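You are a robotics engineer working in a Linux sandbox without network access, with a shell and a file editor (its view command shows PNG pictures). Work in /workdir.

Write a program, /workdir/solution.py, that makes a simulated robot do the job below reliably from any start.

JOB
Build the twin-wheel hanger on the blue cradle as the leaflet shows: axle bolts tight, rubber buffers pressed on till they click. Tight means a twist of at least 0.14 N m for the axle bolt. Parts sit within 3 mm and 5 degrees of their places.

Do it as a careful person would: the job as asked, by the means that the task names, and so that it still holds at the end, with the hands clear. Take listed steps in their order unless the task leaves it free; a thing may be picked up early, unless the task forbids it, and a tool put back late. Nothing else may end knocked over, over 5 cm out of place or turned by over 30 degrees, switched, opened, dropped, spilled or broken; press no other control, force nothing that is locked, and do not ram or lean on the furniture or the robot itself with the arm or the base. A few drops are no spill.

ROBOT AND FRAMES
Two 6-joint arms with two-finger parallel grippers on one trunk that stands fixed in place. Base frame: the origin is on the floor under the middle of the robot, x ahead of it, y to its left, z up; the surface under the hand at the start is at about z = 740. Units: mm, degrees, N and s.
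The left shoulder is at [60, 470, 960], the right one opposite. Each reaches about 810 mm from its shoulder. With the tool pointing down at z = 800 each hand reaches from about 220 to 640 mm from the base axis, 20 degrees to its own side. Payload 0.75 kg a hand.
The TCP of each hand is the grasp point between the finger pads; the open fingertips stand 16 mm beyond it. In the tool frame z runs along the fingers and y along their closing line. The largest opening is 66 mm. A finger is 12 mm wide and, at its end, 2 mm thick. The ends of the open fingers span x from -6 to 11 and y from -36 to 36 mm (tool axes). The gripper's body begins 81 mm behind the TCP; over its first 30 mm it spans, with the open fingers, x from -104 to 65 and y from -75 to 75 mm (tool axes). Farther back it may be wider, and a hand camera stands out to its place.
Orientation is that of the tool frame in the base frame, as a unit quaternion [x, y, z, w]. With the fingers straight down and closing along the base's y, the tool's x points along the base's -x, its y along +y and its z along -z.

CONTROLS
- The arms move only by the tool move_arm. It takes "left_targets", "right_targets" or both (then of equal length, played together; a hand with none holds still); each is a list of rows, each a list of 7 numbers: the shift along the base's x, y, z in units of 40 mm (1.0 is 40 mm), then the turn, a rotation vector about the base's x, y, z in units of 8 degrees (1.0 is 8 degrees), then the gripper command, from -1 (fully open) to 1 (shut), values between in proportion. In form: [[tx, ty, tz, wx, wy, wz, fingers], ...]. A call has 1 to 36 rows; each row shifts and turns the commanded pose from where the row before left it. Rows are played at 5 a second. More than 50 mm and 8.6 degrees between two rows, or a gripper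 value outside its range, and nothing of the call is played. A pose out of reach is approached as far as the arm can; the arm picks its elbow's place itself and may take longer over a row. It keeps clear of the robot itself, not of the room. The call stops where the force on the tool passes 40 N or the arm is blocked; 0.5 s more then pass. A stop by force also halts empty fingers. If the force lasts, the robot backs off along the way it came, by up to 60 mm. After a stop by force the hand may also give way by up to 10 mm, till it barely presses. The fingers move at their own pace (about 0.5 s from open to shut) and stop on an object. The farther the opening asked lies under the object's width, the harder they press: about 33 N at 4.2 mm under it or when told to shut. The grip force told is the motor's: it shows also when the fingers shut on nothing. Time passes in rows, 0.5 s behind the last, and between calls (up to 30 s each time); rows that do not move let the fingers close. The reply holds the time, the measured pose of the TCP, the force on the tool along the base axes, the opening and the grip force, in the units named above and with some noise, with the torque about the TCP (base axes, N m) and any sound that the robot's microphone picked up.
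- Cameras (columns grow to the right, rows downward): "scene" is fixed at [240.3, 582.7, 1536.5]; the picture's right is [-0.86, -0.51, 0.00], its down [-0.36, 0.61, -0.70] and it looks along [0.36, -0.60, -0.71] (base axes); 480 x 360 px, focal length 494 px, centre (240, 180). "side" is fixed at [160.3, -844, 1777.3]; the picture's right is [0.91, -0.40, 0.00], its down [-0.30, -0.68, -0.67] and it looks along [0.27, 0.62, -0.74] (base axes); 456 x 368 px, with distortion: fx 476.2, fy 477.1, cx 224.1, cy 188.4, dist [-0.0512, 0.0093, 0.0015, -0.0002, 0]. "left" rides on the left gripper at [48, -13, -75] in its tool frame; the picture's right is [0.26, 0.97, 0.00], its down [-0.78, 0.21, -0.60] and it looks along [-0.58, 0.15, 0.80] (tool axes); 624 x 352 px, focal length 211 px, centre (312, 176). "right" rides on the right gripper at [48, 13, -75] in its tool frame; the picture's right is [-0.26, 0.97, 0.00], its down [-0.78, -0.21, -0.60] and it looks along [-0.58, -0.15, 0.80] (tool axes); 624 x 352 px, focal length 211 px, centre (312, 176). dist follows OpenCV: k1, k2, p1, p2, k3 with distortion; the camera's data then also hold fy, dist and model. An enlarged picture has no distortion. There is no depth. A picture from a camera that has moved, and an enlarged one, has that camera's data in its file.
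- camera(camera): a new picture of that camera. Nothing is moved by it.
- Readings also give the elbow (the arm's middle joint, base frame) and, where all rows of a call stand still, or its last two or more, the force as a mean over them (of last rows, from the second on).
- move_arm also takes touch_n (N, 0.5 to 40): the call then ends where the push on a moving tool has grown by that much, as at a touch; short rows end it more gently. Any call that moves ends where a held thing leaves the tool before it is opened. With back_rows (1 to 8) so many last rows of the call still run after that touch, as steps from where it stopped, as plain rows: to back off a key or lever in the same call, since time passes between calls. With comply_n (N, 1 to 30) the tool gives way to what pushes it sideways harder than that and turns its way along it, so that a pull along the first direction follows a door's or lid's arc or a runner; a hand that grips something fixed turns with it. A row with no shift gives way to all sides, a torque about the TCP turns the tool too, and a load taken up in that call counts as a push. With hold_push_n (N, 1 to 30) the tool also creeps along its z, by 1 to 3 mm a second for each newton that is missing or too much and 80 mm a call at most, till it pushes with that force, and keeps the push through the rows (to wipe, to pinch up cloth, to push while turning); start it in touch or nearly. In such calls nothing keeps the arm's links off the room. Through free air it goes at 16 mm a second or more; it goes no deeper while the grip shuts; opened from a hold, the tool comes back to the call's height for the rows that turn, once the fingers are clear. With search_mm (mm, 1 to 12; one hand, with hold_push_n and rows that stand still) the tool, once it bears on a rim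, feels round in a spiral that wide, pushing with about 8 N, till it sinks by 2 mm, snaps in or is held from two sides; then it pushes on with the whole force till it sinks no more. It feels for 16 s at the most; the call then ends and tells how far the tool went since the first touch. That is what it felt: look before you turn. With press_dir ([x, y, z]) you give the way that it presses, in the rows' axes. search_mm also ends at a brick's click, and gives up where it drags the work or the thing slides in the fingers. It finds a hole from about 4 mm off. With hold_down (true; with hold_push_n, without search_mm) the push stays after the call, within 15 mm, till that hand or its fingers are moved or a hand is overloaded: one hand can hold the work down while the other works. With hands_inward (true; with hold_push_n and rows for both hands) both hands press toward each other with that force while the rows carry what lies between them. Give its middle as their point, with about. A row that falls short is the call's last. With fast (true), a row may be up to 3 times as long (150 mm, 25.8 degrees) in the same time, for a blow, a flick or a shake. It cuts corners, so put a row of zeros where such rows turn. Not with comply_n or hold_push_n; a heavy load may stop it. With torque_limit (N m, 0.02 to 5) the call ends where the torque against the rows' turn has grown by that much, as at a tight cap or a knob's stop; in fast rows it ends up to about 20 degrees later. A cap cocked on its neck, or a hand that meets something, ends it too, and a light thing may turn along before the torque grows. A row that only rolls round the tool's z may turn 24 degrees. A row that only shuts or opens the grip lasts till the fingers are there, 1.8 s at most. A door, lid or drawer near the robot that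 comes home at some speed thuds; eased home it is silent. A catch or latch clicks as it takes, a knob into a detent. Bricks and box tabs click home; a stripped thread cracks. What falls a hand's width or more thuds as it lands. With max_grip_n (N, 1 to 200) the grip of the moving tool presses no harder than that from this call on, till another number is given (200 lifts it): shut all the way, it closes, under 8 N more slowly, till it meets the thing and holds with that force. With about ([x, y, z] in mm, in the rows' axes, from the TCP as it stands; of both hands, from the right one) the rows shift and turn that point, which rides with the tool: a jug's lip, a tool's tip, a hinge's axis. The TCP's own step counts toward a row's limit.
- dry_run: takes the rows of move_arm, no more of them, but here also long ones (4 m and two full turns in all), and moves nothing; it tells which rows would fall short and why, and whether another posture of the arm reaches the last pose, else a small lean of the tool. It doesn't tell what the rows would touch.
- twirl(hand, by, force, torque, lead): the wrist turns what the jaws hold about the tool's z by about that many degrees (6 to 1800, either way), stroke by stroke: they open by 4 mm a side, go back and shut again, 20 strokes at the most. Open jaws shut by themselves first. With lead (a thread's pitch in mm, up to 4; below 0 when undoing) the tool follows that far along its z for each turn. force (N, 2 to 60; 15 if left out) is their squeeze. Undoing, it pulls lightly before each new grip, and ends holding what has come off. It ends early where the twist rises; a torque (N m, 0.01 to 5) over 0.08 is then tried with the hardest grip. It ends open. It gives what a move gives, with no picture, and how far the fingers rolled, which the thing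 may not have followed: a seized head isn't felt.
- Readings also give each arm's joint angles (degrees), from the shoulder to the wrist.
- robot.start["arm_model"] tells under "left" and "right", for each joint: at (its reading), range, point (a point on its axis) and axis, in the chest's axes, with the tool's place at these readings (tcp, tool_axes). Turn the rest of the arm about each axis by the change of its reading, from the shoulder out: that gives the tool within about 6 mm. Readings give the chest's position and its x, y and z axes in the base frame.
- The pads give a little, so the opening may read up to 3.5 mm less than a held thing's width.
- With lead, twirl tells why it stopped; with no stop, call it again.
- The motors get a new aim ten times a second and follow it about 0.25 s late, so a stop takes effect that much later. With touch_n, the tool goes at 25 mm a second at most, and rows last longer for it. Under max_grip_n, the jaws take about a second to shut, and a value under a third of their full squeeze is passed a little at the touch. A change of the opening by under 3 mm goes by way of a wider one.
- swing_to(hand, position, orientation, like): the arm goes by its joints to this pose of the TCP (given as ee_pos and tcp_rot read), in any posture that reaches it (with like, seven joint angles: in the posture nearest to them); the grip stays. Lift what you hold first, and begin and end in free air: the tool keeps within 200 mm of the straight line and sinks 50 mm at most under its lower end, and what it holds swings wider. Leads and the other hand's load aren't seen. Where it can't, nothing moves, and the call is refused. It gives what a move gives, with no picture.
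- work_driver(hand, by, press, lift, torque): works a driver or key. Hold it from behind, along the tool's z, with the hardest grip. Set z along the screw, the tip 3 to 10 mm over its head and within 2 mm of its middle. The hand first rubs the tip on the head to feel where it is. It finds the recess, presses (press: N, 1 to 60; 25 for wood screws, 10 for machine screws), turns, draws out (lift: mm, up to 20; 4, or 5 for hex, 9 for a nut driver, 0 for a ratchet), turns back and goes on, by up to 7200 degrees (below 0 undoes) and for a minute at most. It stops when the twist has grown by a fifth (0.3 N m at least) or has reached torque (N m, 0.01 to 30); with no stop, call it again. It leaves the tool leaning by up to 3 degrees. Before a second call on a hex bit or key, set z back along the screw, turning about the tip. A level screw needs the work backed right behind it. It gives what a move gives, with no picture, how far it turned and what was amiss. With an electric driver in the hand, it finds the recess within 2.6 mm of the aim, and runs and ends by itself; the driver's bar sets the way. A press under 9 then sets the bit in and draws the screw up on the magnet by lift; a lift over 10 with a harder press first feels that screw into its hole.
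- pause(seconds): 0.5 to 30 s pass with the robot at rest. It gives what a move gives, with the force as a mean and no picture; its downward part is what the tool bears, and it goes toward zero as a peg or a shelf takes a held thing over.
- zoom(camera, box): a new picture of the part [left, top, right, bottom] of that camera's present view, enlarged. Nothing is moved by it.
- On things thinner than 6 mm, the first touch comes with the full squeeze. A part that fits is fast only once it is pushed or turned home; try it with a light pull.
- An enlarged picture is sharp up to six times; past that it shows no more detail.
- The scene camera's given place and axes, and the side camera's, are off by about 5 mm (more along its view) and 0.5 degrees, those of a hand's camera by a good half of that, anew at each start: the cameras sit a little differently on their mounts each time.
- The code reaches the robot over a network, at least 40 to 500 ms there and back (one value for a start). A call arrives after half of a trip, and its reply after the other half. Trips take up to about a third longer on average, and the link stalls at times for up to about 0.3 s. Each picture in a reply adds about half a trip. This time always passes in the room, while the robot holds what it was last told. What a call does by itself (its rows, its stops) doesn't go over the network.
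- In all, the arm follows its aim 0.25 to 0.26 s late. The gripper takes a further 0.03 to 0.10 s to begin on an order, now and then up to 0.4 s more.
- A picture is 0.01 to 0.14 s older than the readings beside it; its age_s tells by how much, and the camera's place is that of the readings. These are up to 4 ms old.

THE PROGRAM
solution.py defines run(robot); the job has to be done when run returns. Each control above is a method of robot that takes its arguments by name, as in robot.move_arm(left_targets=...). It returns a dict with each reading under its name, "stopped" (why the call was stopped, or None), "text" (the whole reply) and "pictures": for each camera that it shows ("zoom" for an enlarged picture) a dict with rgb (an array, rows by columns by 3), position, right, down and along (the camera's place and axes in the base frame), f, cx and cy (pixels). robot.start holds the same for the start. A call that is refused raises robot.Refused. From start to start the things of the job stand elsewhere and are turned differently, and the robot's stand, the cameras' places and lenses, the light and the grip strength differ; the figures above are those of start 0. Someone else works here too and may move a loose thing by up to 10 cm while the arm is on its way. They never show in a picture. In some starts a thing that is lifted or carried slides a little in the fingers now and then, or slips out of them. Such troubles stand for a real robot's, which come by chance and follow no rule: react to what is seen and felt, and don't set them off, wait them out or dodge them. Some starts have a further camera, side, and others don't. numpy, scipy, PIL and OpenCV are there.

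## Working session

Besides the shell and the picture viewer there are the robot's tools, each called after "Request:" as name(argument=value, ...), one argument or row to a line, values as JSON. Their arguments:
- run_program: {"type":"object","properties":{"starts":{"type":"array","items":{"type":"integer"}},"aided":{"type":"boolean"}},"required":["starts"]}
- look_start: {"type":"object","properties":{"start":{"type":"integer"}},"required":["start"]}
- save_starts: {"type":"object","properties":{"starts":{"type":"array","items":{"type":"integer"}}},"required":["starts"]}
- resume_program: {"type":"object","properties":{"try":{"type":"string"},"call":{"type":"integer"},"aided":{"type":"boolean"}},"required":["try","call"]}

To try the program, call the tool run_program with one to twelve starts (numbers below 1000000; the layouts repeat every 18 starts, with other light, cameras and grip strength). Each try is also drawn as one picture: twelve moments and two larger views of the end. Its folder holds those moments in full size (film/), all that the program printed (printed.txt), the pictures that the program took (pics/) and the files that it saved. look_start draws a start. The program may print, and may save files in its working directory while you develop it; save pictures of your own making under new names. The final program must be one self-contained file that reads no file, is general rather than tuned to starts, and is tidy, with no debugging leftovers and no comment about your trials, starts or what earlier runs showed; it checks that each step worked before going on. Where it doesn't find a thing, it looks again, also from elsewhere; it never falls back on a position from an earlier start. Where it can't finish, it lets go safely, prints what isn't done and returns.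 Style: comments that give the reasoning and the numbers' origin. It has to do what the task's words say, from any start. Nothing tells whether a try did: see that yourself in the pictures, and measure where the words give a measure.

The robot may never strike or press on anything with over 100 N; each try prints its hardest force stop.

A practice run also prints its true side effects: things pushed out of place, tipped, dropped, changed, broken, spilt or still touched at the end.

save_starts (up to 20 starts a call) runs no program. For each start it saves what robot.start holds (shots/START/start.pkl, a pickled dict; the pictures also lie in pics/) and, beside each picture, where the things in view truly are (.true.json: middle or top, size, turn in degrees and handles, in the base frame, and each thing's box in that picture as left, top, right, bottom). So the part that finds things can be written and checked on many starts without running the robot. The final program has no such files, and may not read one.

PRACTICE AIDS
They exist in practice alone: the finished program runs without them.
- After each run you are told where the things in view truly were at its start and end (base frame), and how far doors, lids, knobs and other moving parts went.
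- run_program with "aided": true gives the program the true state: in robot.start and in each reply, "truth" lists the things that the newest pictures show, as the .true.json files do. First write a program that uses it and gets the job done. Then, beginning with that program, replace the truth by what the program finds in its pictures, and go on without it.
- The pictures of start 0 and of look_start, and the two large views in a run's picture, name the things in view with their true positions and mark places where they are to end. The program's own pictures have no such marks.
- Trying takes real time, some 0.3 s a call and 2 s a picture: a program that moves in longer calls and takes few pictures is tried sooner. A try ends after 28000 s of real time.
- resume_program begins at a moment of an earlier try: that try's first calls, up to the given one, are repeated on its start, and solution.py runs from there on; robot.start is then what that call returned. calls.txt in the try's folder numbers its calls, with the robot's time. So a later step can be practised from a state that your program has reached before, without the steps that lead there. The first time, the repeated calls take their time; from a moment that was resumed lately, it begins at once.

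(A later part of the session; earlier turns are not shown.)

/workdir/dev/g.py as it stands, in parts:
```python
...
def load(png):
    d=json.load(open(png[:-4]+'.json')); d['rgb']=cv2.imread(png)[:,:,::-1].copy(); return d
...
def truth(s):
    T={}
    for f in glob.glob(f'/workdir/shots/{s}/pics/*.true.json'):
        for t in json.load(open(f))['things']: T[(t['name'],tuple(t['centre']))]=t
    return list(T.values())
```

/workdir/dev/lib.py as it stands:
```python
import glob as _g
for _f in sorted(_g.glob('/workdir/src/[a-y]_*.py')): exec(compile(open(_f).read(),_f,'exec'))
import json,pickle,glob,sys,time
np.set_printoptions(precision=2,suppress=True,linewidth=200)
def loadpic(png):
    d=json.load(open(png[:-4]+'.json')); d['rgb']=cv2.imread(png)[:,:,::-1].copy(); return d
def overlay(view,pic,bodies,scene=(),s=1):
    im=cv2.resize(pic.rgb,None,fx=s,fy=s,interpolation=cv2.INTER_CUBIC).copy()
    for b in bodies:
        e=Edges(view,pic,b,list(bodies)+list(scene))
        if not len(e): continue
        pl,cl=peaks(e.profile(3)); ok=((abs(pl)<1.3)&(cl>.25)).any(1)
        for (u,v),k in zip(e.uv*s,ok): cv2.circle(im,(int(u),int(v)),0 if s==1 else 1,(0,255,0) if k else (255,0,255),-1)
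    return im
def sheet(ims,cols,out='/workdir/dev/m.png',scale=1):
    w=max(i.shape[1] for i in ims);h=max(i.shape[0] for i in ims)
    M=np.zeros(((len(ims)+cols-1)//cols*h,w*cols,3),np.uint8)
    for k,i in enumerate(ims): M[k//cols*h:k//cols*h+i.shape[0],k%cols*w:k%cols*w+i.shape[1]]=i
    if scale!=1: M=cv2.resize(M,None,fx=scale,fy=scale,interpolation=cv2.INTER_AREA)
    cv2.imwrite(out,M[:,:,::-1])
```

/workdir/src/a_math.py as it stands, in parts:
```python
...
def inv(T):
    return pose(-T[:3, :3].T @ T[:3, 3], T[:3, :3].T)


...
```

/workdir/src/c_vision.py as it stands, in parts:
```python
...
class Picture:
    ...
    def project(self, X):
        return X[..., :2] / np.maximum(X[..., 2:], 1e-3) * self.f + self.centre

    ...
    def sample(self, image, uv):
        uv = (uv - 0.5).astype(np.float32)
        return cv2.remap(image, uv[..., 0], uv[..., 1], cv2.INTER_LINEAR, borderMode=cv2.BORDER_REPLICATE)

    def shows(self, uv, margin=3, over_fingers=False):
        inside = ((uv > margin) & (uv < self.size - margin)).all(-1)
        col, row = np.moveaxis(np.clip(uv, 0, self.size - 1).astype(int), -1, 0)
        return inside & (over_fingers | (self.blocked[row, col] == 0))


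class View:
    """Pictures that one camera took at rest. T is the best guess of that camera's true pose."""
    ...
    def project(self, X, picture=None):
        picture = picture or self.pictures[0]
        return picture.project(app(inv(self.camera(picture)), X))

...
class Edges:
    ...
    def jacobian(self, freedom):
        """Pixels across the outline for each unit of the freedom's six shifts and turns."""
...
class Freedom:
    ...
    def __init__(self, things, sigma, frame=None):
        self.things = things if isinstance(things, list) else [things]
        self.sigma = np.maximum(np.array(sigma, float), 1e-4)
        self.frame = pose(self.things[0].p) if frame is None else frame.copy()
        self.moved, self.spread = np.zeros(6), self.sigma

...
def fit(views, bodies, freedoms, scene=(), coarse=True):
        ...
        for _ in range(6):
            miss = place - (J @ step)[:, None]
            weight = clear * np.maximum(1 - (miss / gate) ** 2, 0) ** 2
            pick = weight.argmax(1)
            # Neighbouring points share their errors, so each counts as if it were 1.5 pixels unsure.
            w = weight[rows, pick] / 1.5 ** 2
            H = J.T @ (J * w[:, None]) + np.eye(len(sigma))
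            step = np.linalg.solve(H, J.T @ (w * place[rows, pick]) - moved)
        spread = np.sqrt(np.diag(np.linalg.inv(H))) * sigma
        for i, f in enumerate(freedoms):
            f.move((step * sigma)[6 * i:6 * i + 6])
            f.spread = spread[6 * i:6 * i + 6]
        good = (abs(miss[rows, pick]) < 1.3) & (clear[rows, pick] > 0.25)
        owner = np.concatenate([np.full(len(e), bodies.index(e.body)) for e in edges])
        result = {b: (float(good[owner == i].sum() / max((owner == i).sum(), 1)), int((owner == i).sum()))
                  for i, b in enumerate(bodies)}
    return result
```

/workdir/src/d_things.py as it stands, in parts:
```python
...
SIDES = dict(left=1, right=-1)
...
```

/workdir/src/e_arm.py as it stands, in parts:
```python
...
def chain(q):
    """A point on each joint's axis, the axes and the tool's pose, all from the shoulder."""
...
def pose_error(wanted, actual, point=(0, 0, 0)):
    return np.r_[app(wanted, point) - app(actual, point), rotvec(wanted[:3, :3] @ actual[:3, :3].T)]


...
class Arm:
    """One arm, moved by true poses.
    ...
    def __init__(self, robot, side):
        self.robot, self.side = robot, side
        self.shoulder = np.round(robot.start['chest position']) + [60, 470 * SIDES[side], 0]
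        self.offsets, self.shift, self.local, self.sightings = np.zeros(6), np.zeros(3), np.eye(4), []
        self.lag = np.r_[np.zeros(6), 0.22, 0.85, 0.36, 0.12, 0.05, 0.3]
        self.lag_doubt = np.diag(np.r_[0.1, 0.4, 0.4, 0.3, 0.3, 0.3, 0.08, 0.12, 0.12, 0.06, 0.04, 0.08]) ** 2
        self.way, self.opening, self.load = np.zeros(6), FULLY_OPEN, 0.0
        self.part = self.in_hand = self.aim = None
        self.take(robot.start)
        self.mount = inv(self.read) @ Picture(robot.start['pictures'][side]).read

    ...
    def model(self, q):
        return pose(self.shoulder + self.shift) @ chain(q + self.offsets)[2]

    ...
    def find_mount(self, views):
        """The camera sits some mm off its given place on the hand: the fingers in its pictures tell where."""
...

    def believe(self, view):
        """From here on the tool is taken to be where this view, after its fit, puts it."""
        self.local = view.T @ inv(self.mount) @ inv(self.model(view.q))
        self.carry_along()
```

```bash
cd /workdir/dev; cat > jit.py <<'E'
from lib import *
L=pickle.load(open('../runs/011_start9/log.pkl','rb'))
prev=None
for k,a,q in L:
    if prev is not None:
        da=a-prev[1]; dq=q-prev[2]
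        e=pose_error(chain(q)[2],chain(prev[2])[2]); c=pose_error(chain(a)[2],chain(prev[1])[2])
        print(k.ljust(5),np.round(a-q,2),' cmd',np.round(c[:3],2),'got',np.round(e[:3],2),np.round(e[3:],2))
    prev=(k,a,q)
E
python3 jit.py | awk 'NR<=22 || (NR>=34 && NR<=50) || (NR>=68 && NR<=80) || NR>=86' | cut -c1-170
```

```text
m1    [ 0.2  -1.95 -0.01  0.44 -0.49 -0.05]  cmd [0.39 0.55 0.02] got [ 0.2  0.2 -0. ] [ 0.1  -0.04  0.02]
m1    [ 0.22 -1.98  0.06  0.5  -0.57 -0.02]  cmd [0.39 0.55 0.02] got [0.1 0.2 0.1] [ 0.  0. -0.]
m1    [ 0.2  -2.   -0.48  0.29  0.12 -0.11]  cmd [0.39 0.55 0.02] got [ 1.1  1.  -2.8] [ 0.14 -0.32 -0.08]
m1    [ 0.24 -1.94 -0.7   0.35  0.26 -0.07]  cmd [0.39 0.55 0.02] got [-0.2  0.3 -0.6] [ 0.  0. -0.]
m1    [ 0.3  -2.   -0.56  0.25  0.21 -0.06]  cmd [0.39 0.55 0.02] got [ 0.3 -0.   0.2] [ 0.09 -0.15 -0.07]
m1    [ 0.24 -1.97 -0.94  0.4   0.41 -0.15]  cmd [0.39 0.55 0.02] got [ 0.1  1.2 -1.8] [ 0.04  0.1  -0.01]
m1    [ 0.19 -2.14 -0.55  0.41  0.03 -0.19]  cmd [0.39 0.55 0.02] got [0.7 1.  0.1] [0.14 0.06 0.02]
m1    [ 0.21 -2.08 -0.44  0.26 -0.36 -0.05]  cmd [0.38 0.55 0.02] got [-0.1  1.2  0.8] [0.26 0.05 0.08]
m1    [ 0.25 -2.15 -0.23  0.31 -0.54 -0.01]  cmd [0.38 0.55 0.02] got [ 0.1 -0.   0.4] [0. 0. 0.]
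m1    [ 0.28 -2.12 -0.25 -0.24 -0.63  0.05]  cmd [0.38 0.55 0.02] got [1.  1.8 0.1] [ 0.5  -0.34 -0.02]
m1    [ 0.32 -2.14 -0.17 -0.15 -0.47  0.08]  cmd [0.38 0.55 0.02] got [ 0.5 -0.5  0.6] [-0.19 -0.17 -0.01]
m1    [ 0.28 -2.21  0.    0.06 -0.57  0.  ]  cmd [0.38 0.55 0.02] got [0.4 0.2 0.2] [-0.1   0.04 -0.02]
m1    [ 0.31 -2.26  0.14  0.12 -0.69  0.04]  cmd [0.38 0.55 0.02] got [0.1 0.1 0.2] [ 0.  0. -0.]
m1    [ 0.31 -2.3   0.24  0.2  -0.78  0.03]  cmd [0.38 0.55 0.02] got [0.3 0.4 0.1] [-0. -0.  0.]
m1    [ 0.31 -2.38  0.39  0.24 -0.75 -0.  ]  cmd [0.38 0.55 0.02] got [0.7 0.1 0.2] [-0.05 -0.13 -0.03]
m1    [ 0.32 -2.44  0.36 -0.14 -0.57  0.15]  cmd [0.38 0.55 0.02] got [ 1.3  1.1 -0.6] [ 0.23 -0.33  0.09]
m1    [ 0.36 -2.44  0.08 -0.31 -0.4   0.15]  cmd [0.37 0.55 0.02] got [ 0.1  0.9 -1.6] [ 0.23 -0.09 -0.05]
m1    [ 0.41 -2.34 -0.1  -0.34 -0.23  0.35]  cmd [0.37 0.55 0.02] got [-0.   0.1  0.2] [-0.07 -0.1   0.11]
m1    [ 0.45 -2.39  0.03 -0.28 -0.35  0.39]  cmd [0.37 0.55 0.02] got [0.1 0.1 0.2] [-0.  0.  0.]
m1    [ 0.4  -2.45 -0.16 -0.12 -0.36  0.36]  cmd [0.37 0.55 0.02] got [-0.2  1.1 -2. ] [0.09 0.23 0.03]
m1    [ 0.28 -2.44 -0.22 -0.02 -0.33  0.35]  cmd [0.37 0.55 0.02] got [ 0.9  1.4 -0.2] [-0.02  0.01  0.1 ]
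m1    [ 0.31 -2.48 -0.07  0.04 -0.46  0.38]  cmd [0.37 0.56 0.02] got [0.1 0.1 0.3] [-0. -0.  0.]
pre   [-0.41 -1.11 -1.23 -0.14  0.03 -0.4 ]  cmd [ -9.34 -13.84  -0.61] got [-5.5 -6.5  7.6] [-0.88  1.13  0.25]
m0.3  [-0.46 -1.21 -0.97  0.02 -0.19 -0.51]  cmd [-0.12 -0.16 -0.01] got [ 0.  -0.2  0.2] [-0.06  0.14 -0.03]
m0.3  [-0.43 -1.12 -0.66 -0.08 -0.35 -0.5 ]  cmd [-0.12 -0.16 -0.01] got [ 0.4 -0.6  2.9] [-0.09 -0.23 -0.03]
m0.3  [-0.47 -1.07 -0.49 -0.02 -0.42 -0.45]  cmd [-0.12 -0.16 -0.01] got [ 0.4 -0.2  1.7] [-0.17 -0.06  0.09]
m0.3  [-0.47 -1.09 -0.27  0.04 -0.46 -0.48]  cmd [-0.12 -0.16 -0.01] got [ 0.2 -0.7  1.1] [-0.14 -0.06 -0.02]
m0.3  [-0.47 -1.12 -0.2   0.02 -0.5  -0.47]  cmd [-0.12 -0.16 -0.01] got [-0.  -0.2  0.1] [ 0.  0. -0.]
m0.3  [-0.39 -1.14 -0.2  -0.08 -0.36 -0.37]  cmd [-0.12 -0.16 -0.01] got [-0.2 -0.9 -0. ] [-0.04 -0.1   0.01]
m0.3  [-0.39 -1.12 -0.25 -0.11 -0.32 -0.37]  cmd [-0.12 -0.16 -0.01] got [-0.1 -0.1 -0.1] [-0. -0. -0.]
m0.3  [-0.39 -1.13 -0.26 -0.13 -0.3  -0.37]  cmd [-0.12 -0.16 -0.01] got [ 0.  -0.1 -0.1] [0. 0. 0.]
m0.3  [-0.4  -1.15 -0.18 -0.11 -0.46 -0.39]  cmd [-0.12 -0.16 -0.01] got [-0.3  0.   0.1] [ 0.04  0.1  -0.01]
m0.3  [-0.4  -1.15 -0.16 -0.12 -0.45 -0.4 ]  cmd [-0.12 -0.16 -0.01] got [ 0.  -0.1 -0. ] [-0. -0. -0.]
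m0.3  [-0.4  -1.18 -0.09 -0.15 -0.49 -0.4 ]  cmd [-0.12 -0.16 -0.01] got [-0.  -0.2  0.1] [ 0.  0. -0.]
m0.3  [-0.43 -1.17 -0.07 -0.15 -0.51 -0.43]  cmd [-0.12 -0.16 -0.01] got [0.1 0.1 0.2] [-0.  0.  0.]
m0.3  [-0.43 -1.18 -0.06 -0.17 -0.5  -0.44]  cmd [-0.12 -0.16 -0.01] got [-0.  -0.1  0. ] [ 0. -0. -0.]
m0.3  [-0.43 -1.21 -0.   -0.2  -0.52 -0.43]  cmd [-0.12 -0.16 -0.01] got [ 0.  -0.2 -0. ] [ 0.  0. -0.]
m0.3  [-0.34 -1.23  0.04 -0.27 -0.53 -0.33]  cmd [-0.12 -0.16 -0.01] got [-0.6 -0.9  0. ] [0. 0. 0.]
m0.3  [-0.34 -1.24  0.05 -0.28 -0.53 -0.33]  cmd [-0.12 -0.16 -0.01] got [ 0.  -0.1 -0. ] [-0. -0. -0.]
pre   [ 0.31 -2.41  1.    0.06 -1.05  0.39]  cmd [ 9.57 13.75  0.59] got [ 5.2  7.5 -7.7] [ 1.05 -0.69 -0.23]
m3    [ 0.39 -2.65  0.14 -0.06 -0.27  0.38]  cmd [1.1  1.67 0.07] got [ 0.1  1.7 -7.2] [ 0.4  -0.03 -0.14]
m3    [ 0.28 -2.55  0.03  0.18 -0.23  0.27]  cmd [1.09 1.67 0.07] got [1.3 2.2 0.5] [-0.04 -0.1   0.01]
m3    [ 0.38 -2.6   0.15  0.16 -0.45  0.17]  cmd [1.09 1.67 0.08] got [ 0.2  1.  -0. ] [ 0.25 -0.12 -0.2 ]
m3    [ 0.4  -2.82  0.62  0.12 -0.85  0.26]  cmd [1.08 1.68 0.08] got [1.2 1.5 0.1] [ 0.21 -0.08  0.05]
m3    [ 0.26 -2.87  0.83  0.05 -0.71  0.06]  cmd [1.07 1.68 0.08] got [3.1 2.4 1.1] [ 0.06 -0.53 -0.07]
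m3    [ 0.4  -3.12  1.36 -0.14 -1.19  0.21]  cmd [1.06 1.68 0.08] got [0.6 0.8 0.1] [ 0.34 -0.13 -0.03]
m3    [ 0.35 -2.86  0.6  -0.06 -0.32  0.2 ]  cmd [1.05 1.69 0.08] got [ 1.4  1.7 -0.7] [-0.17 -0.44 -0.02]
m3    [ 0.27 -2.83  0.48  0.07 -0.35  0.15]  cmd [1.04 1.69 0.08] got [ 1.   2.4 -0.4] [ 0.1  -0.04  0.03]
m3    [ 0.36 -3.02  0.99  0.04 -0.79  0.15]  cmd [1.03 1.69 0.08] got [0.7 0.8 0.6] [ 0.23 -0.11 -0.09]
m3    [ 0.29 -2.93  0.73  0.45 -0.68 -0.09]  cmd [1.02 1.7  0.08] got [ 0.4  1.7 -0.5] [-0.08  0.04 -0.13]
m3    [ 0.37 -3.09  1.11  0.24 -0.98  0.02]  cmd [1.01 1.7  0.08] got [1.1 1.3 0.4] [ 0.29 -0.23 -0.02]
m3    [ 0.37 -3.12  1.31  0.08 -1.2  -0.01]  cmd [1.   1.7  0.08] got [1.3 2.  0.7] [ 0.29 -0.26 -0.06]
zero  [ 0.4  -2.92  0.95 -0.02 -1.    0.34]  cmd [0. 0. 0.] got [0.1 0.  0.2] [0. 0. 0.]
zero  [ 0.39 -2.9   0.93 -0.01 -0.99  0.33]  cmd [0. 0. 0.] got [-0.   0.1  0.1] [-0. -0. -0.]
rev   [ 0.39 -2.83  0.55 -0.03 -0.39  0.36]  cmd [-0.7   0.57 -0.52] got [-0.3  0.2 -1.3] [ 0.  0. -0.]
rev   [ 0.4  -2.88  0.68 -0.12 -0.9   0.39]  cmd [ 0.7  -0.57  0.52] got [-0.1  0.3  0. ] [0.14 0.06 0.02]
rev   [ 0.36 -2.8   0.5  -0.01 -0.36  0.32]  cmd [-0.7   0.57 -0.52] got [ 0.2 -0.  -0. ] [-0.14 -0.06 -0.02]
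rev   [ 0.36 -2.69  0.35 -0.08 -0.76  0.24]  cmd [ 0.7  -0.57  0.52] got [-0.5  0.6  0.1] [ 0.17  0.06 -0.08]
rev   [ 0.38 -2.6   0.21 -0.15 -0.31  0.39]  cmd [-0.7   0.57 -0.52] got [0.1 0.  0.4] [-0.07 -0.1   0.11]
rev   [ 0.37 -2.62  0.26 -0.15 -0.63  0.39]  cmd [ 0.7  -0.57  0.52] got [ 0.1 -0.  -0. ] [ 0.  0. -0.]
rev   [ 0.38 -2.58  0.22 -0.19 -0.23  0.41]  cmd [-0.7   0.57 -0.52] got [ 0.2 -0.1  0.4] [-0.04 -0.1   0.  ]
rev   [ 0.37 -2.67  0.46 -0.27 -0.82  0.42]  cmd [ 0.7  -0.57  0.52] got [0.1 0.3 0.2] [0.14 0.06 0.02]
rev   [ 0.32 -2.67  0.51 -0.11 -0.41  0.16]  cmd [-0.7   0.57 -0.52] got [ 0.5 -0.2  0.5] [-0.12 -0.09 -0.17]
rev   [ 0.32 -2.61  0.48 -0.11 -0.73  0.15]  cmd [ 0.7  -0.57  0.52] got [-0.1  0.1  0.4] [ 0. -0.  0.]
rev   [ 0.3  -2.61  0.51 -0.1  -0.47  0.13]  cmd [-0.7   0.57 -0.52] got [0.1 0.1 0.2] [-0.  0.  0.]
rev   [ 0.3  -2.52  0.35 -0.14 -0.72  0.3 ]  cmd [ 0.7  -0.57  0.52] got [-0.2  0.3 -0. ] [-0.02  0.03  0.14]
rev   [ 0.27 -2.53  0.05 -0.1  -0.09  0.13]  cmd [-0.7   0.57 -0.52] got [ 0.   0.2 -1.6] [ 0.02 -0.03 -0.14]
rev   [ 0.27 -2.5   0.03 -0.09 -0.39  0.12]  cmd [ 0.7  -0.57  0.52] got [0.  0.1 0.1] [-0. -0. -0.]
rev   [ 0.26 -2.48 -0.1  -0.1   0.01  0.13]  cmd [-0.7   0.57 -0.52] got [-0.1  0.1 -0.4] [0. 0. 0.]
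rev   [ 0.26 -2.52  0.22 -0.18 -0.82  0.27]  cmd [ 0.7  -0.57  0.52] got [-0.2  0.6  0.8] [0.16 0.19 0.17]
rev   [ 0.24 -2.53  0.32 -0.1  -0.35  0.19]  cmd [-0.7   0.57 -0.52] got [ 0.7 -0.6  0.9] [-0.19 -0.19 -0.06]
rev   [ 0.23 -2.53  0.36 -0.09 -0.69  0.17]  cmd [ 0.7  -0.57  0.52] got [0.1 0.1 0.2] [-0. -0. -0.]
rev   [ 0.22 -2.51  0.31 -0.09 -0.35  0.16]  cmd [-0.7   0.57 -0.52] got [ 0.   0.1 -0.1] [-0. -0.  0.]
rev   [ 0.21 -2.45  0.2  -0.09 -0.6   0.15]  cmd [ 0.7  -0.57  0.52] got [-0.1  0.2 -0. ] [ 0.  0. -0.]
in2   [ 0.21 -2.84  0.25 -0.08 -0.66  0.15]  cmd [ 0.18 -0.13  4.6 ] got [ 0.  -0.   0.4] [-0.  0.  0.]
in2   [ 0.18 -2.45  0.24 -0.05 -0.29  0.12]  cmd [-0.18  0.13 -4.6 ] got [ 1.  -0.5  0.4] [-0.23 -0.27 -0.02]
in2   [ 0.21 -2.73  0.2  -0.12 -0.61  0.17]  cmd [ 0.18 -0.13  4.6 ] got [-0.9  0.5  0.6] [0.19 0.16 0.02]
in2   [ 0.16 -2.29  0.17  0.11 -0.71 -0.09]  cmd [-0.18  0.13 -4.6 ] got [-0.3  0.2  0.1] [-0.03  0.14 -0.13]
in2   [ 0.2  -2.72  0.44  0.03 -0.73 -0.02]  cmd [ 0.18 -0.13  4.6 ] got [ 0.6 -0.7  1.4] [-0.08 -0.21  0.01]
in2   [ 0.15 -2.22  0.29 -0.01 -0.43 -0.08]  cmd [-0.18  0.13 -4.6 ] got [0.7 0.2 0.6] [-0.09 -0.23 -0.03]
in2   [ 0.19 -2.65  0.22  0.19 -0.28 -0.01]  cmd [ 0.18 -0.13  4.6 ] got [-0.4 -0.9 -0.5] [-0.23  0.09  0.05]
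in2   [ 0.18 -2.28  0.21  0.26 -0.35 -0.16]  cmd [-0.18  0.13 -4.6 ] got [-0.3  0.1 -0.6] [ 0.07  0.1  -0.11]
in2   [ 0.13 -2.64  0.18 -0.16 -0.6  -0.17]  cmd [ 0.18 -0.13  4.6 ] got [ 0.4  1.9 -0. ] [ 0.48 -0.07  0.  ]
in2   [ 0.15 -2.23  0.23 -0.41 -0.58  0.2 ]  cmd [-0.18  0.13 -4.6 ] got [0.5 0.3 0.4] [ 0.01 -0.11  0.28]
in2   [ 0.12 -2.65  0.52  0.01 -0.89  0.15]  cmd [ 0.18 -0.13  4.6 ] got [-0.4 -0.7  1.2] [-0.29  0.26  0.06]
in2   [ 0.12 -2.23  0.64  0.05 -0.62  0.06]  cmd [-0.18  0.13 -4.6 ] got [ 0.9 -0.9  1.5] [-0.24 -0.32 -0.1 ]
zero  [ 0.12 -2.23  0.64  0.05 -0.62  0.06]  cmd [0. 0. 0.] got [0. 0. 0.] [0. 0. 0.]
zero  [ 0.11 -2.2   0.61  0.05 -0.62  0.05]  cmd [0. 0. 0.] got [-0.   0.1  0.1] [ 0.  0. -0.]
zero  [ 0.11 -2.2   0.61  0.05 -0.62  0.05]  cmd [0. 0. 0.] got [0. 0. 0.] [0. 0. 0.]
zero  [ 0.1  -2.18  0.59  0.06 -0.62  0.04]  cmd [0. 0. 0.] got [0.  0.1 0.1] [-0. -0.  0.]
zero  [ 0.1  -2.18  0.6   0.06 -0.64  0.04]  cmd [0. 0. 0.] got [0.  0.  0.1] [ 0. -0. -0.]
zero  [ 0.09 -2.16  0.57  0.06 -0.62  0.03]  cmd [0. 0. 0.] got [ 0.   0.1 -0. ] [-0.  0.  0.]
zero  [ 0.09 -2.16  0.58  0.06 -0.64  0.03]  cmd [0. 0. 0.] got [-0.   0.   0.1] [0. 0. 0.]
zero  [ 0.09 -2.15  0.59  0.07 -0.65  0.03]  cmd [0. 0. 0.] got [ 0.  -0.   0.1] [-0. -0. -0.]
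zero  [ 0.09 -2.14  0.56  0.07 -0.64  0.02]  cmd [0. 0. 0.] got [0.  0.1 0. ] [-0.  0.  0.]
zero  [ 0.06 -2.1   0.53  0.09 -0.64 -0.02]  cmd [0. 0. 0.] got [0.1 0.3 0.2] [-0.  0.  0.]
zero  [ 0.06 -2.09  0.54  0.09 -0.66 -0.02]  cmd [0. 0. 0.] got [-0.   0.   0.1] [-0. -0. -0.]
zero  [ 0.05 -2.08  0.51  0.09 -0.64 -0.03]  cmd [0. 0. 0.] got [ 0.   0.1 -0. ] [0. 0. 0.]
```

```bash
cd /workdir/dev; cat lay.py | head -40; python3 lay.py | cut -c1-230; cat g.py | head -30; cat calib.py | head -60
```

```text
from lib import *
import g,kin
from err1 import mk,G
out={}
for s in range(18):
    st=pickle.load(open(f'../shots/{s}/start.pkl','rb'))
    T=g.truth(s); C=[]
    for cam in('scene','side'):
        if cam not in st['pictures']: continue
        p=st['pictures'][cam]; o=g.ortho(p,752,250,750,-300,400,2).astype(float); t=tones(o)
        m=((t[...,1]-np.median(t[...,1]))<-.4).astype(np.uint8)
        k=np.ones((89,122),np.float32); sc=cv2.filter2D(m.astype(np.float32)-.15,-1,k); i,j=np.unravel_index(sc.argmax(),sc.shape); C.append((sc.max(),750-2*i,400-2*j))
    _,cx,cy=max(C)
    def f(n):
        r=[]
        for t in T:
            if t['name']==n and not any(norm(np.subtract(t['centre'],q['centre']))<3 for q in r): r.append(t)
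        return r
    d=lambda p:'%d/%d'%tuple(np.hypot(p[0]-60,p[1]-y) for y in(470,-470))
    fr=f('hanger frame'); bo=f('axle board')
    print(s,'cr',cx,cy,'axL',d((cx+45,cy+50)),'axR',d((cx+45,cy-50)),'stR',d((cx+45,cy-108)),'| fr',[(*map(int,t['centre'][:2]),int(wrap(t['yaw']+90)),t['tilt']) for t in fr],'bo',[(*map(int,t['centre'][:2]),d(t['centre'])) for t in bo],'wh',[(*map(int,t['centre'][:2]),) for t in f('nylon wheel')],'bolt',[(*map(int,t['centre'][:2]),int(t['yaw'])) for t in f('axle bolt')])
    out[s]=dict(cradle=(cx,cy),things=T)
print(st['chest position'],[k for k in st])
pickle.dump(out,open('layouts.pkl','wb'))
0 cr 536 0 axL 669/736 axR 736/669 stR 778/634 | fr [(592, 225, 14, 6)] bo [(575, -195, '841/583')] wh [(421, 29), (410, -346)] bolt [(581, -300, -135), (407, -231, -14)]
1 cr 486 -6 axL 635/697 axR 706/627 stR 750/590 | fr [(495, 217, 88, 5)] bo [(499, -243, '837/494')] wh [(346, 19), (349, -135)] bolt [(450, -148, 5), (343, -289, 40)]
2 cr 494 102 axL 574/785 axR 635/708 stR 675/666 | fr [(407, 341, 137, 5)] bo [(489, -82, '699/578')] wh [(342, 60), (344, -194)] bolt [(625, -208, 1), (468, -179, 9)]
3 cr 486 -52 axL 666/663 axR 740/597 stR 786/563 | fr [(494, 213, 72, 0)] bo [(481, -277, '857/463')] wh [(313, 0), (309, -369)] bolt [(494, -192, -95), (608, -166, 102)]
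4 cr 432 -6 axL 596/661 axR 671/587 stR 717/548 | fr [(458, 229, 18, 0)] bo [(479, -216, '803/489')] wh [(321, -218), (296, -54)] bolt [(288, -139, -76), (413, -340, -74)]
5 cr 486 54 axL 596/742 axR 662/668 stR 704/628 | fr [(374, 264, 142, 6)] bo [(543, -186, '814/560')] wh [(318, 45), (362, -92)] bolt [(298, -187, 35), (596, -17, 18)]
6 cr 546 -4 axL 679/740 axR 746/674 stR 787/640 | fr [(525, 257, -176, 0)] bo [(541, -218, '839/543')] wh [(381, -158), (373, -260)] bolt [(676, -91, -32), (660, -342, -106)]
7 cr 438 84 axL 540/737 axR 607/657 stR 650/614 | fr [(345, 349, 22, 0)] bo [(496, -110, '725/565')] wh [(273, -89), (321, -217)] bolt [(298, 16, -118), (595, -246, -11)]
8 cr 484 4 axL 626/703 axR 697/632 stR 741/594 | fr [(519, 212, -96, 0)] bo [(514, -220, '825/518')] wh [(343, -165), (318, -268)] bolt [(613, -331, 166), (602, 12, -35)]
9 cr 432 -14 axL 601/655 axR 677/582 stR 724/543 | fr [(445, 238, 157, 5)] bo [(466, -235, '813/469')] wh [(310, 9), (284, -297)] bolt [(341, -110, -171), (584, -36, -165)]
10 cr 544 40 axL 651/770 axR 714/701 stR 754/664 | fr [(410, 296, -82, 0)] bo [(565, -175, '819/584')] wh [(395, 73), (417, -296)] bolt [(723, -187, -15), (597, -82, -83)]
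11 cr 482 -54 axL 665/659 axR 739/593 stR 785/559 | fr [(435, 234, -108, 0)] bo [(515, -275, '872/495')] wh [(338, -176), (325, -367)] bolt [(349, -250, -152), (419, -195, 115)]
12 cr 484 96 axL 570/774 axR 632/697 stR 672/655 | fr [(473, 327, 28, 0)] bo [(515, -125, '749/571')] wh [(358, 111), (344, -77)] bolt [(566, -208, 25), (593, -11, 168)]
13 cr 488 -4 axL 635/699 axR 705/629 stR 749/593 | fr [(467, 227, 120, 1)] bo [] wh [(340, -93), (318, -272)] bolt [(555, -147, -153), (595, 49, 158)]
14 cr 492 152 axL 547/824 axR 602/744 stR 639/701 | fr [(448, 411, -129, 0)] bo [(523, -66, '708/614')] wh [(330, 93), (431, -172)] bolt [(649, -159, 91), (294, -150, 127)]
15 cr 490 96 axL 574/777 axR 636/701 stR 676/659 | fr [(407, 387, -104, 0)] bo [(535, -126, '762/586')] wh [(360, 197), (377, -208)] bolt [(418, -34, -78), (347, 13, 173)]
16 cr 490 -52 axL 669/666 axR 743/600 stR 789/567 | fr [(427, 180, 76, 5)] bo [(508, -285, '877/484')] wh [(609, -149), (354, -74)] bolt [(365, -407, 70), (488, -181, -79)]
17 cr 446 54 axL 565/717 axR 634/640 stR 678/599 | fr [(410, 271, -106, 12)] bo [(418, -162, '726/472')] wh [(315, 0), (288, -296)] bolt [(658, -232, -26), (592, -230, 69)]
[-0.2, -0.1, 960.1] ['stopped', 'text', 'time', 'left_ee_pos', 'left_tcp_rot', 'left_wrist_force', 'left_moment', 'left_gripper_width', 'left_finger_force', 'left_joint angles', 'left_elbow', 'right_ee_pos', 'right_tcp_rot', 'righ
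import numpy as np, cv2, json, glob, pickle
def load(png):
    d=json.load(open(png[:-4]+'.json')); d['rgb']=cv2.imread(png)[:,:,::-1].copy(); return d
def Rm(p): return np.array([p['right'],p['down'],p['along']],float).T
def ray(p,uv):
    uv=np.atleast_2d(np.array(uv,float))
    fy=p.get('fy',p['f'])
    if 'dist' in p:
        n=cv2.undistortPoints(uv[:,None],np.array([[p['f'],0,p['cx']],[0,fy,p['cy']],[0,0,1.]]),np.array(p['dist'],float))[:,0]
    else: n=np.c_[(uv[:,0]-p['cx'])/p['f'],(uv[:,1]-p['cy'])/fy]
    return np.c_[n,np.ones(len(n))]@Rm(p).T
def onz(p,uv,z):
    r=ray(p,uv);o=np.array(p['position'],float);return o+r*((z-o[2])/r[:,2])[:,None]
def proj(p,X):
    c=(np.atleast_2d(X)-np.array(p['position']))@Rm(p)
    x=c[:,0]/c[:,2];y=c[:,1]/c[:,2]
    if 'dist' in p:
        k1,k2,p1,p2,k3=p['dist'];r2=x*x+y*y;k=1+k1*r2+k2*r2**2+k3*r2**3
        x,y=x*k+2*p1*x*y+p2*(r2+2*x*x),y*k+p1*(r2+2*y*y)+2*p2*x*y
    return np.c_[x*p['f']+p['cx'],y*p.get('fy',p['f'])+p['cy']]
def ortho(p,z,x0=200,x1=800,y0=-500,y1=560,res=1.5):
    xs=np.arange(x1,x0,-res);ys=np.arange(y1,y0,-res)
    X,Y=np.meshgrid(xs,ys,indexing='ij')
    uv=proj(p,np.c_[X.ravel(),Y.ravel(),np.full(X.size,z)]).astype(np.float32).reshape(*X.shape,2)
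    return cv2.remap(p['rgb'],uv[...,0]-.5,uv[...,1]-.5,cv2.INTER_CUBIC)
def truth(s):
    T={}
    for f in glob.glob(f'/workdir/shots/{s}/pics/*.true.json'):
        for t in json.load(open(f))['things']: T[(t['name'],tuple(t['centre']))]=t
    return list(T.values())
from lib import *
from scipy.spatial import cKDTree
def calibrate(G,mk,B,views,freedoms,keys,iters=(5,3,2,2),psig=1.5,scene=()):
    """G params; mk(G)->list of shape lists for bodies B; freedoms list"""
    G0=dict(G)
    for gate in iters:
        for b,s in zip(B,mk(G)): b.shapes=s
        E=[Edges(v,p,b,list(getattr(v,'bodies',B))+list(scene)) for v in views for p in v.pictures for b in getattr(v,'bodies',B)]; E=[e for e in E if len(e)]
        pert=[mk({**G,k:G[k]+.2}) for k in keys]
        base=mk(G)
        def same(a,b): return all(np.array_equal(v,b.__dict__[k]) for k,v in a.__dict__.items() if k!='edges')
        Js=[]
        for e in E:
            bi=B.index(e.body); Jp=np.zeros((len(e),len(keys)))
            C=e.view.camera(e.picture); eye=app(inv(e.body.T),C[:3,3]); M=inv(C)@e.body.T
            for si in np.unique(e.index):
                m=e.index==si
                def dense(sh):
                    o=sh.outline(eye,.15); return np.vstack([a for a,_ in o]),np.vstack([a for _,a in o])
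                X0,D0=dense(base[bi][si]); i0=cKDTree(X0).query(e.local[m])[1]
                for k in range(len(keys)):
                    if same(base[bi][si],pert[k][bi][si]): continue
                    X,D=dense(pert[k][bi][si]); i=cKDTree(np.c_[X,3*D]).query(np.c_[e.local[m],3*D0[i0]])[1]
                    Jp[m,k]=((e.picture.project(app(M,X[i]))-e.uv[m])*e.normal[m]).sum(1)/.2
            Js.append(np.hstack([Jp*psig]+[e.jacobian(f)*f.sigma for f in freedoms]))
        J=np.vstack(Js); place,clear=peaks(np.vstack([e.profile(8) for e in E]))
        moved=np.r_[[(G[k]-G0[k])/psig for k in keys],np.concatenate([f.moved/f.sigma for f in freedoms])]
        step=np.zeros(J.shape[1]);rows=np.arange(len(J))
        for _ in range(8):
            miss=place-(J@step)[:,None]; wt=clear*np.maximum(1-(miss/gate)**2,0)**2; pick=wt.argmax(1); w=wt[rows,pick]
            H=J.T@(J*w[:,None])+np.eye(J.shape[1]); step=np.linalg.solve(H,J.T@(w*place[rows,pick])-moved)
        for i,k in enumerate(keys): G[k]+=step[i]*psig
        n=len(keys)
        for i,f in enumerate(freedoms): f.move(step[n+6*i:n+6*i+6]*f.sigma)
        sd=np.sqrt(np.diag(np.linalg.inv(H)))[:n]*psig
        print('rms',np.sqrt((w*miss[rows,pick]**2).sum()/w.sum()).round(3),(abs(miss[rows,pick])<1.3).mean().round(2))
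    for b,s in zip(B,mk(G)): b.shapes=s
    print(' '.join(f'{k}={G[k]:.2f}({s:.2f})' for k,s in zip(keys,sd)))
```

View /workdir/start0/pics/000_scene.png

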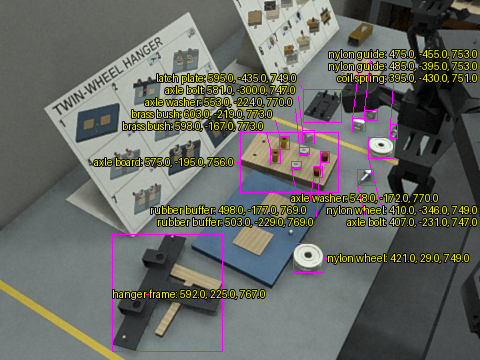

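```bash
cd /workdir/dev; cat > sv.py <<'E'
from lib import *
s=int(sys.argv[1])
L=pickle.load(open(f'../runs/010_start{s}/log.pkl','rb'))
print(L.keys(), [(v[0],len(v[4])) for v in L['views']])
sheet([v[4][0]['rgb'] for v in L['views']],2)
E
python3 sv.py 6; ls ../runs/010_start6 ../runs/010_start6/pics | head -40; python3 - <<'E'
import json,glob
t=json.load(open('/workdir/shots/6/pics/000_scene.true.json'))
for x in t['things']: print({k:v for k,v in x.items() if k not in('box',)})
E
```

```text
dict_keys(['views', 'moves']) [('left', 2), ('left', 1), ('left', 1), ('right', 2), ('right', 1), ('right', 1)]
../runs/010_start6:
calls.txt
film
film.png
log.pkl
pics
printed.txt
solution.py

../runs/010_start6/pics:
000_left.json
000_left.png
000_right.json
000_right.png
000_scene.json
000_scene.png
000_side.json
000_side.png
005_left.json
005_left.png
006_zoom.json
006_zoom.png
008_left.json
008_left.png
010_left.json
010_left.png
040_right.json
040_right.png
041_zoom.json
041_zoom.png
043_right.json
043_right.png
045_right.json
045_right.png
{'name': 'hanger frame', 'centre': [525.0, 257.0, 766.0], 'size': [236.0, 163.0, 28.0], 'yaw': 94.0, 'tilt': 0, 'foot_top_z': [752.0, 779.0]}
{'name': 'nylon wheel', 'centre': [381.0, -158.0, 749.0], 'size': [56.0, 56.0, 18.0], 'yaw': 8.0, 'tilt': 0, 'foot_top_z': [740.0, 758.0]}
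{'name': 'brass bush', 'centre': [566.0, -193.0, 773.0], 'size': [22.0, 22.0, 27.0], 'yaw': -91.0, 'tilt': 0, 'foot_top_z': [760.0, 787.0]}
{'name': 'axle washer', 'centre': [516.0, -192.0, 770.0], 'size': [22.0, 22.0, 2.0], 'yaw': -91.0, 'tilt': 0, 'foot_top_z': [769.0, 771.0]}
{'name': 'nylon wheel', 'centre': [373.0, -260.0, 749.0], 'size': [56.0, 56.0, 18.0], 'yaw': 69.0, 'tilt': 0, 'foot_top_z': [740.0, 758.0]}
{'name': 'brass bush', 'centre': [565.0, -245.0, 773.0], 'size': [22.0, 22.0, 27.0], 'yaw': -91.0, 'tilt': 0, 'foot_top_z': [760.0, 787.0]}
{'name': 'axle washer', 'centre': [515.0, -244.0, 770.0], 'size': [22.0, 22.0, 2.0], 'yaw': -91.0, 'tilt': 0, 'foot_top_z': [769.0, 771.0]}
{'name': 'axle bolt', 'centre': [676.0, -91.0, 747.0], 'size': [22.0, 19.0, 42.0], 'yaw': -32.0, 'tilt': 80, 'foot_top_z': [734.0, 761.0]}
{'name': 'rubber buffer', 'centre': [466.0, -192.0, 769.0], 'size': [18.0, 18.0, 19.0], 'yaw': -91.0, 'tilt': 0, 'foot_top_z': [760.0, 779.0]}
{'name': 'axle bolt', 'centre': [660.0, -342.0, 747.0], 'size': [22.0, 19.0, 42.0], 'yaw': -106.0, 'tilt': 80, 'foot_top_z': [734.0, 761.0]}
{'name': 'rubber buffer', 'centre': [465.0, -244.0, 769.0], 'size': [18.0, 18.0, 19.0], 'yaw': -91.0, 'tilt': 0, 'foot_top_z': [760.0, 779.0]}
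{'name': 'axle board', 'centre': [541.0, -218.0, 756.0], 'size': [104.0, 200.0, 32.0], 'yaw': -91.0, 'tilt': 0, 'foot_top_z': [740.0, 772.0]}
{'name': 'coil spring', 'centre': [395.0, -430.0, 751.0], 'size': [46.0, 22.0, 22.0], 'yaw': -95.0, 'tilt': 0, 'foot_top_z': [740.0, 762.0]}
{'name': 'nylon guide', 'centre': [485.0, -395.0, 753.0], 'size': [12.0, 26.0, 26.0], 'yaw': -84.0, 'tilt': 0, 'foot_top_z': [740.0, 766.0]}
{'name': 'frame rest', 'centre': [496.0, 258.0, 746.0], 'size': [110.0, 137.0, 12.0], 'yaw': -158.0, 'tilt': 0, 'foot_top_z': [740.0, 752.0]}
{'name': 'nylon guide', 'centre': [475.0, -455.0, 753.0], 'size': [12.0, 26.0, 26.0], 'yaw': -98.0, 'tilt': 0, 'foot_top_z': [740.0, 766.0]}
```

View /workdir/dev/m.png

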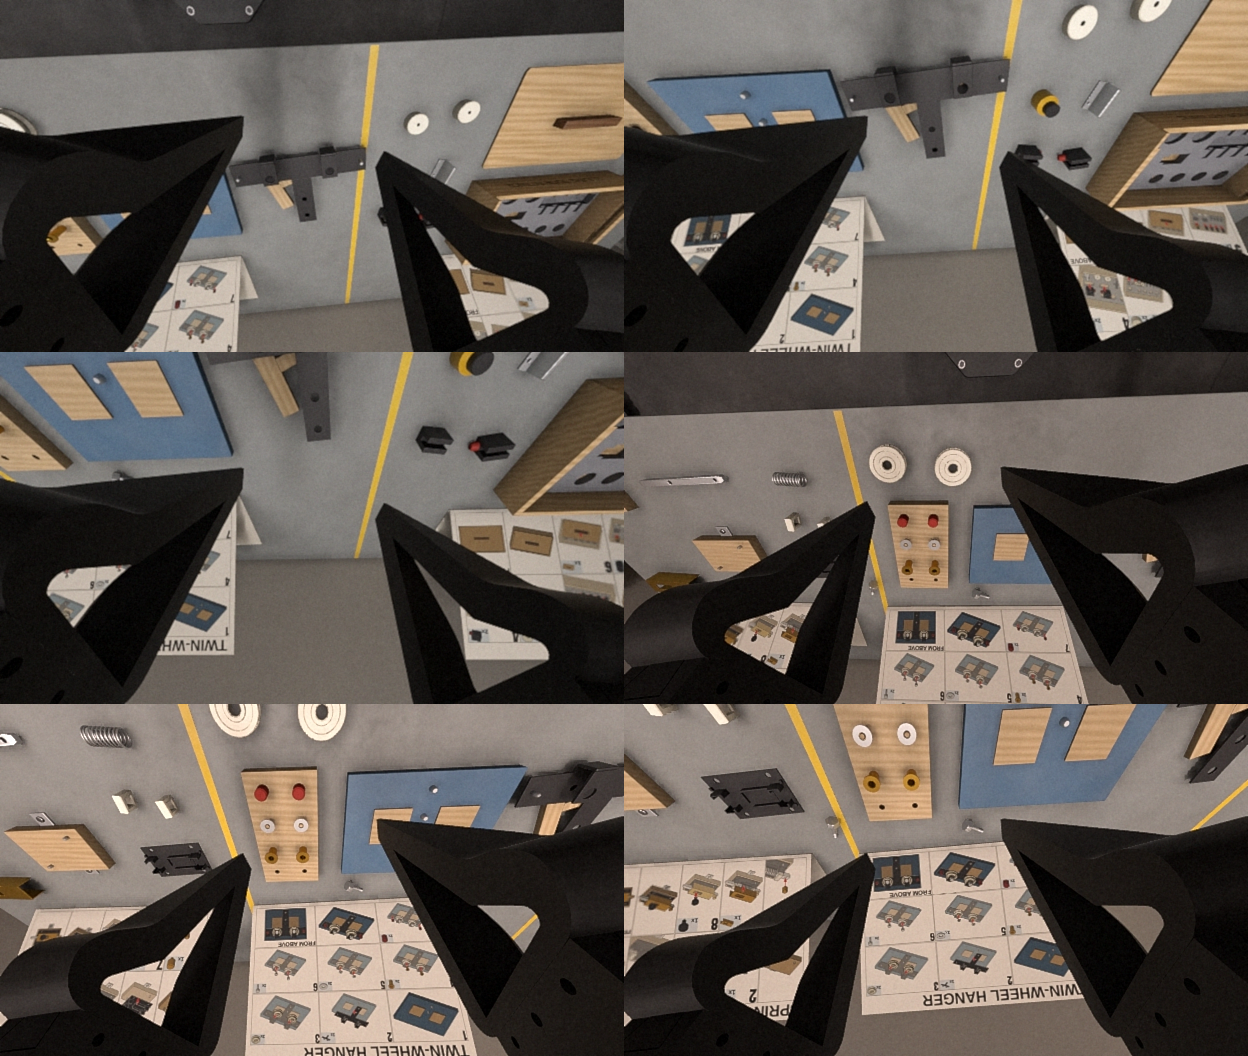

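```bash
cd /workdir/dev; python3 - <<'E'
import re
p='/workdir/src/c_vision.py'; s=open(p).read()
s=s.replace("""        spread = np.sqrt(np.diag(np.linalg.inv(H))) * sigma
""","""        doubt = np.linalg.inv(H) * np.outer(sigma, sigma)
""").replace("f.spread = spread[6 * i:6 * i + 6]","f.doubt = doubt[6 * i:6 * i + 6, 6 * i:6 * i + 6]").replace("self.moved, self.spread = np.zeros(6), self.sigma","self.moved, self.doubt = np.zeros(6), np.diag(self.sigma ** 2)")
open(p,'w').write(s)
p='/workdir/src/e_arm.py'; s=open(p).read()
s=s.replace("""        self.offsets, self.shift, self.local, self.sightings = np.zeros(6), np.zeros(3), np.eye(4), []
""","""        self.offsets, self.shift, self.local = np.zeros(6), np.zeros(3), np.eye(4)
        self.model_doubt = np.diag([1.5, 0.7, 0.7, 2, 1.5, 2.5, 12, 12, 3]) ** 2     # the shift takes up the cradle's error
""")
s=s.replace("""    def believe(self, view):
        \"\"\"From here on the tool is taken to be where this view, after its fit, puts it.\"\"\"
""","""    def sighting_jacobian(self, q):
        return np.c_[jacobian(q + self.offsets, self.mount[:3, 3]), np.eye(6, 3)]

    def camera_doubt(self, q):
        \"\"\"How far the camera may be off the model: by its own doubt, and by 1 mm and 0.3 degrees that it can't explain.\"\"\"
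        H = self.sighting_jacobian(q)
        return H @ self.model_doubt @ H.T + np.diag([1.0] * 3 + [0.3] * 3) ** 2

    def believe(self, view, doubt):
        \"\"\"A Kalman step on the model; and from here on the tool is taken to be where this fitted view puts it.\"\"\"
        H = self.sighting_jacobian(view.q)
        gain = self.model_doubt @ H.T @ np.linalg.inv(self.camera_doubt(view.q) + doubt)
        step = gain @ pose_error(view.T, self.model(view.q) @ self.mount)
        self.offsets, self.shift = self.offsets + step[:6], self.shift + step[6:]
        self.model_doubt = self.model_doubt - gain @ H @ self.model_doubt
""")
open(p,'w').write(s)
E
cat > off.py <<'E'
from lib import *
import g
class FakeRobot:
    def __init__(s,n): s.start=pickle.load(open(f'/workdir/shots/{n%18}/start.pkl','rb'))
def survey(n):
    L=pickle.load(open(f'/workdir/runs/010_start{n}/log.pkl','rb')); R=FakeRobot(n)
    A={s:Arm(R,s) for s in SIDES}; V={s:[] for s in SIDES}
    for side,q,op,m,pics in L['views']:
        a=A[side]; v=View(Picture(pics[0]),a.model(q)@a.mount); v.pictures+= [Picture(p) for p in pics[1:]]
        v.q,v.opening=q,op; V[side].append(v)
    for s in SIDES:
        m0=A[s].mount.copy(); A[s].find_mount(V[s]); A[s].dm=pose_error(A[s].mount,m0)
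    return A,V
def ortho(view,z,res=2,area=(200,800,-560,560)):
    xs=np.arange(area[1],area[0],-res); ys=np.arange(area[3],area[2],-res)
    X=np.stack([*np.meshgrid(xs,ys,indexing='ij'),np.full((len(xs),len(ys)),z)],-1)
    p=view.pictures[0]; uv=view.project(X)
    return p.sample(p.rgb,uv)*p.shows(uv,1)[...,None]
if __name__=='__main__':
    for n in range(9):
        t=time.time(); A,V=survey(n); print(n,A['left'].dm,A['right'].dm,round(time.time()-t,1))
        T=g.truth(n)
        for s,i in (('left',1),('right',1)):
            v=V[s][i]; p=v.pictures[0]
            X=np.stack([*np.meshgrid(np.arange(260,680,4.),np.arange(-450,450,4.)),],-1).reshape(-1,2); X=np.c_[X,np.full(len(X),740)]
            uv=v.project(X); t=p.sample(p.tones,uv[None])[0][p.shows(uv)]; grey=np.median(t,0)
            print('  ',s,grey,np.percentile(t[:,0]-grey[0],[5,15,25,75,85,95]))
E
python3 off.py
```

```text
0 [-2.53 -1.45  0.72  0.24 -0.31  0.24] [-3.57 -1.26 -0.62 -0.1  -0.03  0.16] 0.3
   left [ 5.08  0.03 -0.08] [-0.8  -0.54 -0.13  0.09  0.12  0.21]
   right [ 5.    0.05 -0.06] [-0.49 -0.19 -0.13  0.04  0.09  0.2 ]
1 [ 2.17 -0.17 -7.44  0.11 -0.2   0.38] [-1.03 -1.69 -3.08 -0.2  -0.04  0.03] 0.2
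   left [ 4.9   0.15 -0.08] [-0.76 -0.57 -0.13  0.1   0.15  0.22]
   right [ 4.95  0.19 -0.05] [-0.79 -0.25 -0.13  0.07  0.12  0.2 ]
2 [-4.54  0.37 -3.36  0.22 -0.29  0.  ] [-2.03 -3.32  2.79 -0.19 -0.38 -0.01] 0.2
   left [ 5.19  0.18 -0.02] [-0.44 -0.26 -0.14  0.07  0.08  0.21]
   right [ 4.94  0.23 -0.02] [-0.67 -0.18 -0.12  0.04  0.08  0.17]
3 [ 1.29  1.72  0.37  0.06 -0.07  0.06] [-6.41  0.44  7.84 -0.1  -0.29 -0.02] 0.2
   left [ 4.96  0.03 -0.05] [-0.71 -0.41 -0.13  0.06  0.09  0.2 ]
   right [ 4.96  0.   -0.1 ] [-0.73 -0.18 -0.11  0.07  0.11  0.18]
4 [ 1.64 -2.38  0.29  0.02 -0.1   0.06] [ 3.39  2.02 -2.97 -0.1  -0.32  0.06] 0.2
   left [ 4.98  0.21 -0.03] [-0.72 -0.45 -0.08  0.08  0.11  0.25]
   right [ 4.86  0.07 -0.04] [-0.77 -0.54 -0.13  0.1   0.15  0.28]
5 [ 0.67 -0.82  2.32  0.42  0.16  0.  ] [ 3.46  0.68 -3.98 -0.38 -0.4  -0.01] 0.2
   left [ 4.98 -0.18 -0.07] [-0.52 -0.22 -0.13  0.06  0.09  0.18]
   right [ 4.85 -0.09 -0.05] [-0.67 -0.21 -0.15  0.08  0.12  0.2 ]
6 [ 0.3  -0.48  1.75 -0.05 -0.23  0.06] [ 1.28  1.71 -3.61 -0.27 -0.38  0.31] 0.2
   left [ 5.    0.06 -0.01] [-0.71 -0.48 -0.16  0.07  0.08  0.13]
   right [5.01 0.17 0.02] [-0.77 -0.27 -0.13  0.06  0.1   0.22]
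7 [-1.74 -1.91 -0.38  0.27 -0.38 -0.03] [-0.14  0.09 -1.66 -0.16 -0.32 -0.2 ] 0.2
   left [ 5.08  0.27 -0.05] [-0.62 -0.32 -0.18  0.19  0.27  0.36]
   right [ 5.16  0.18 -0.1 ] [-0.63 -0.19 -0.13  0.05  0.09  0.16]
8 [ 0.71  1.92  2.1  -0.16 -0.2   0.17] [ 0.85 -0.23 -2.54 -0.31 -0.1   0.07] 0.2
   left [ 4.92  0.21 -0.04] [-0.67 -0.44 -0.13  0.13  0.18  0.24]
   right [ 4.91  0.18 -0.04] [-0.71 -0.23 -0.1   0.06  0.12  0.18]
```

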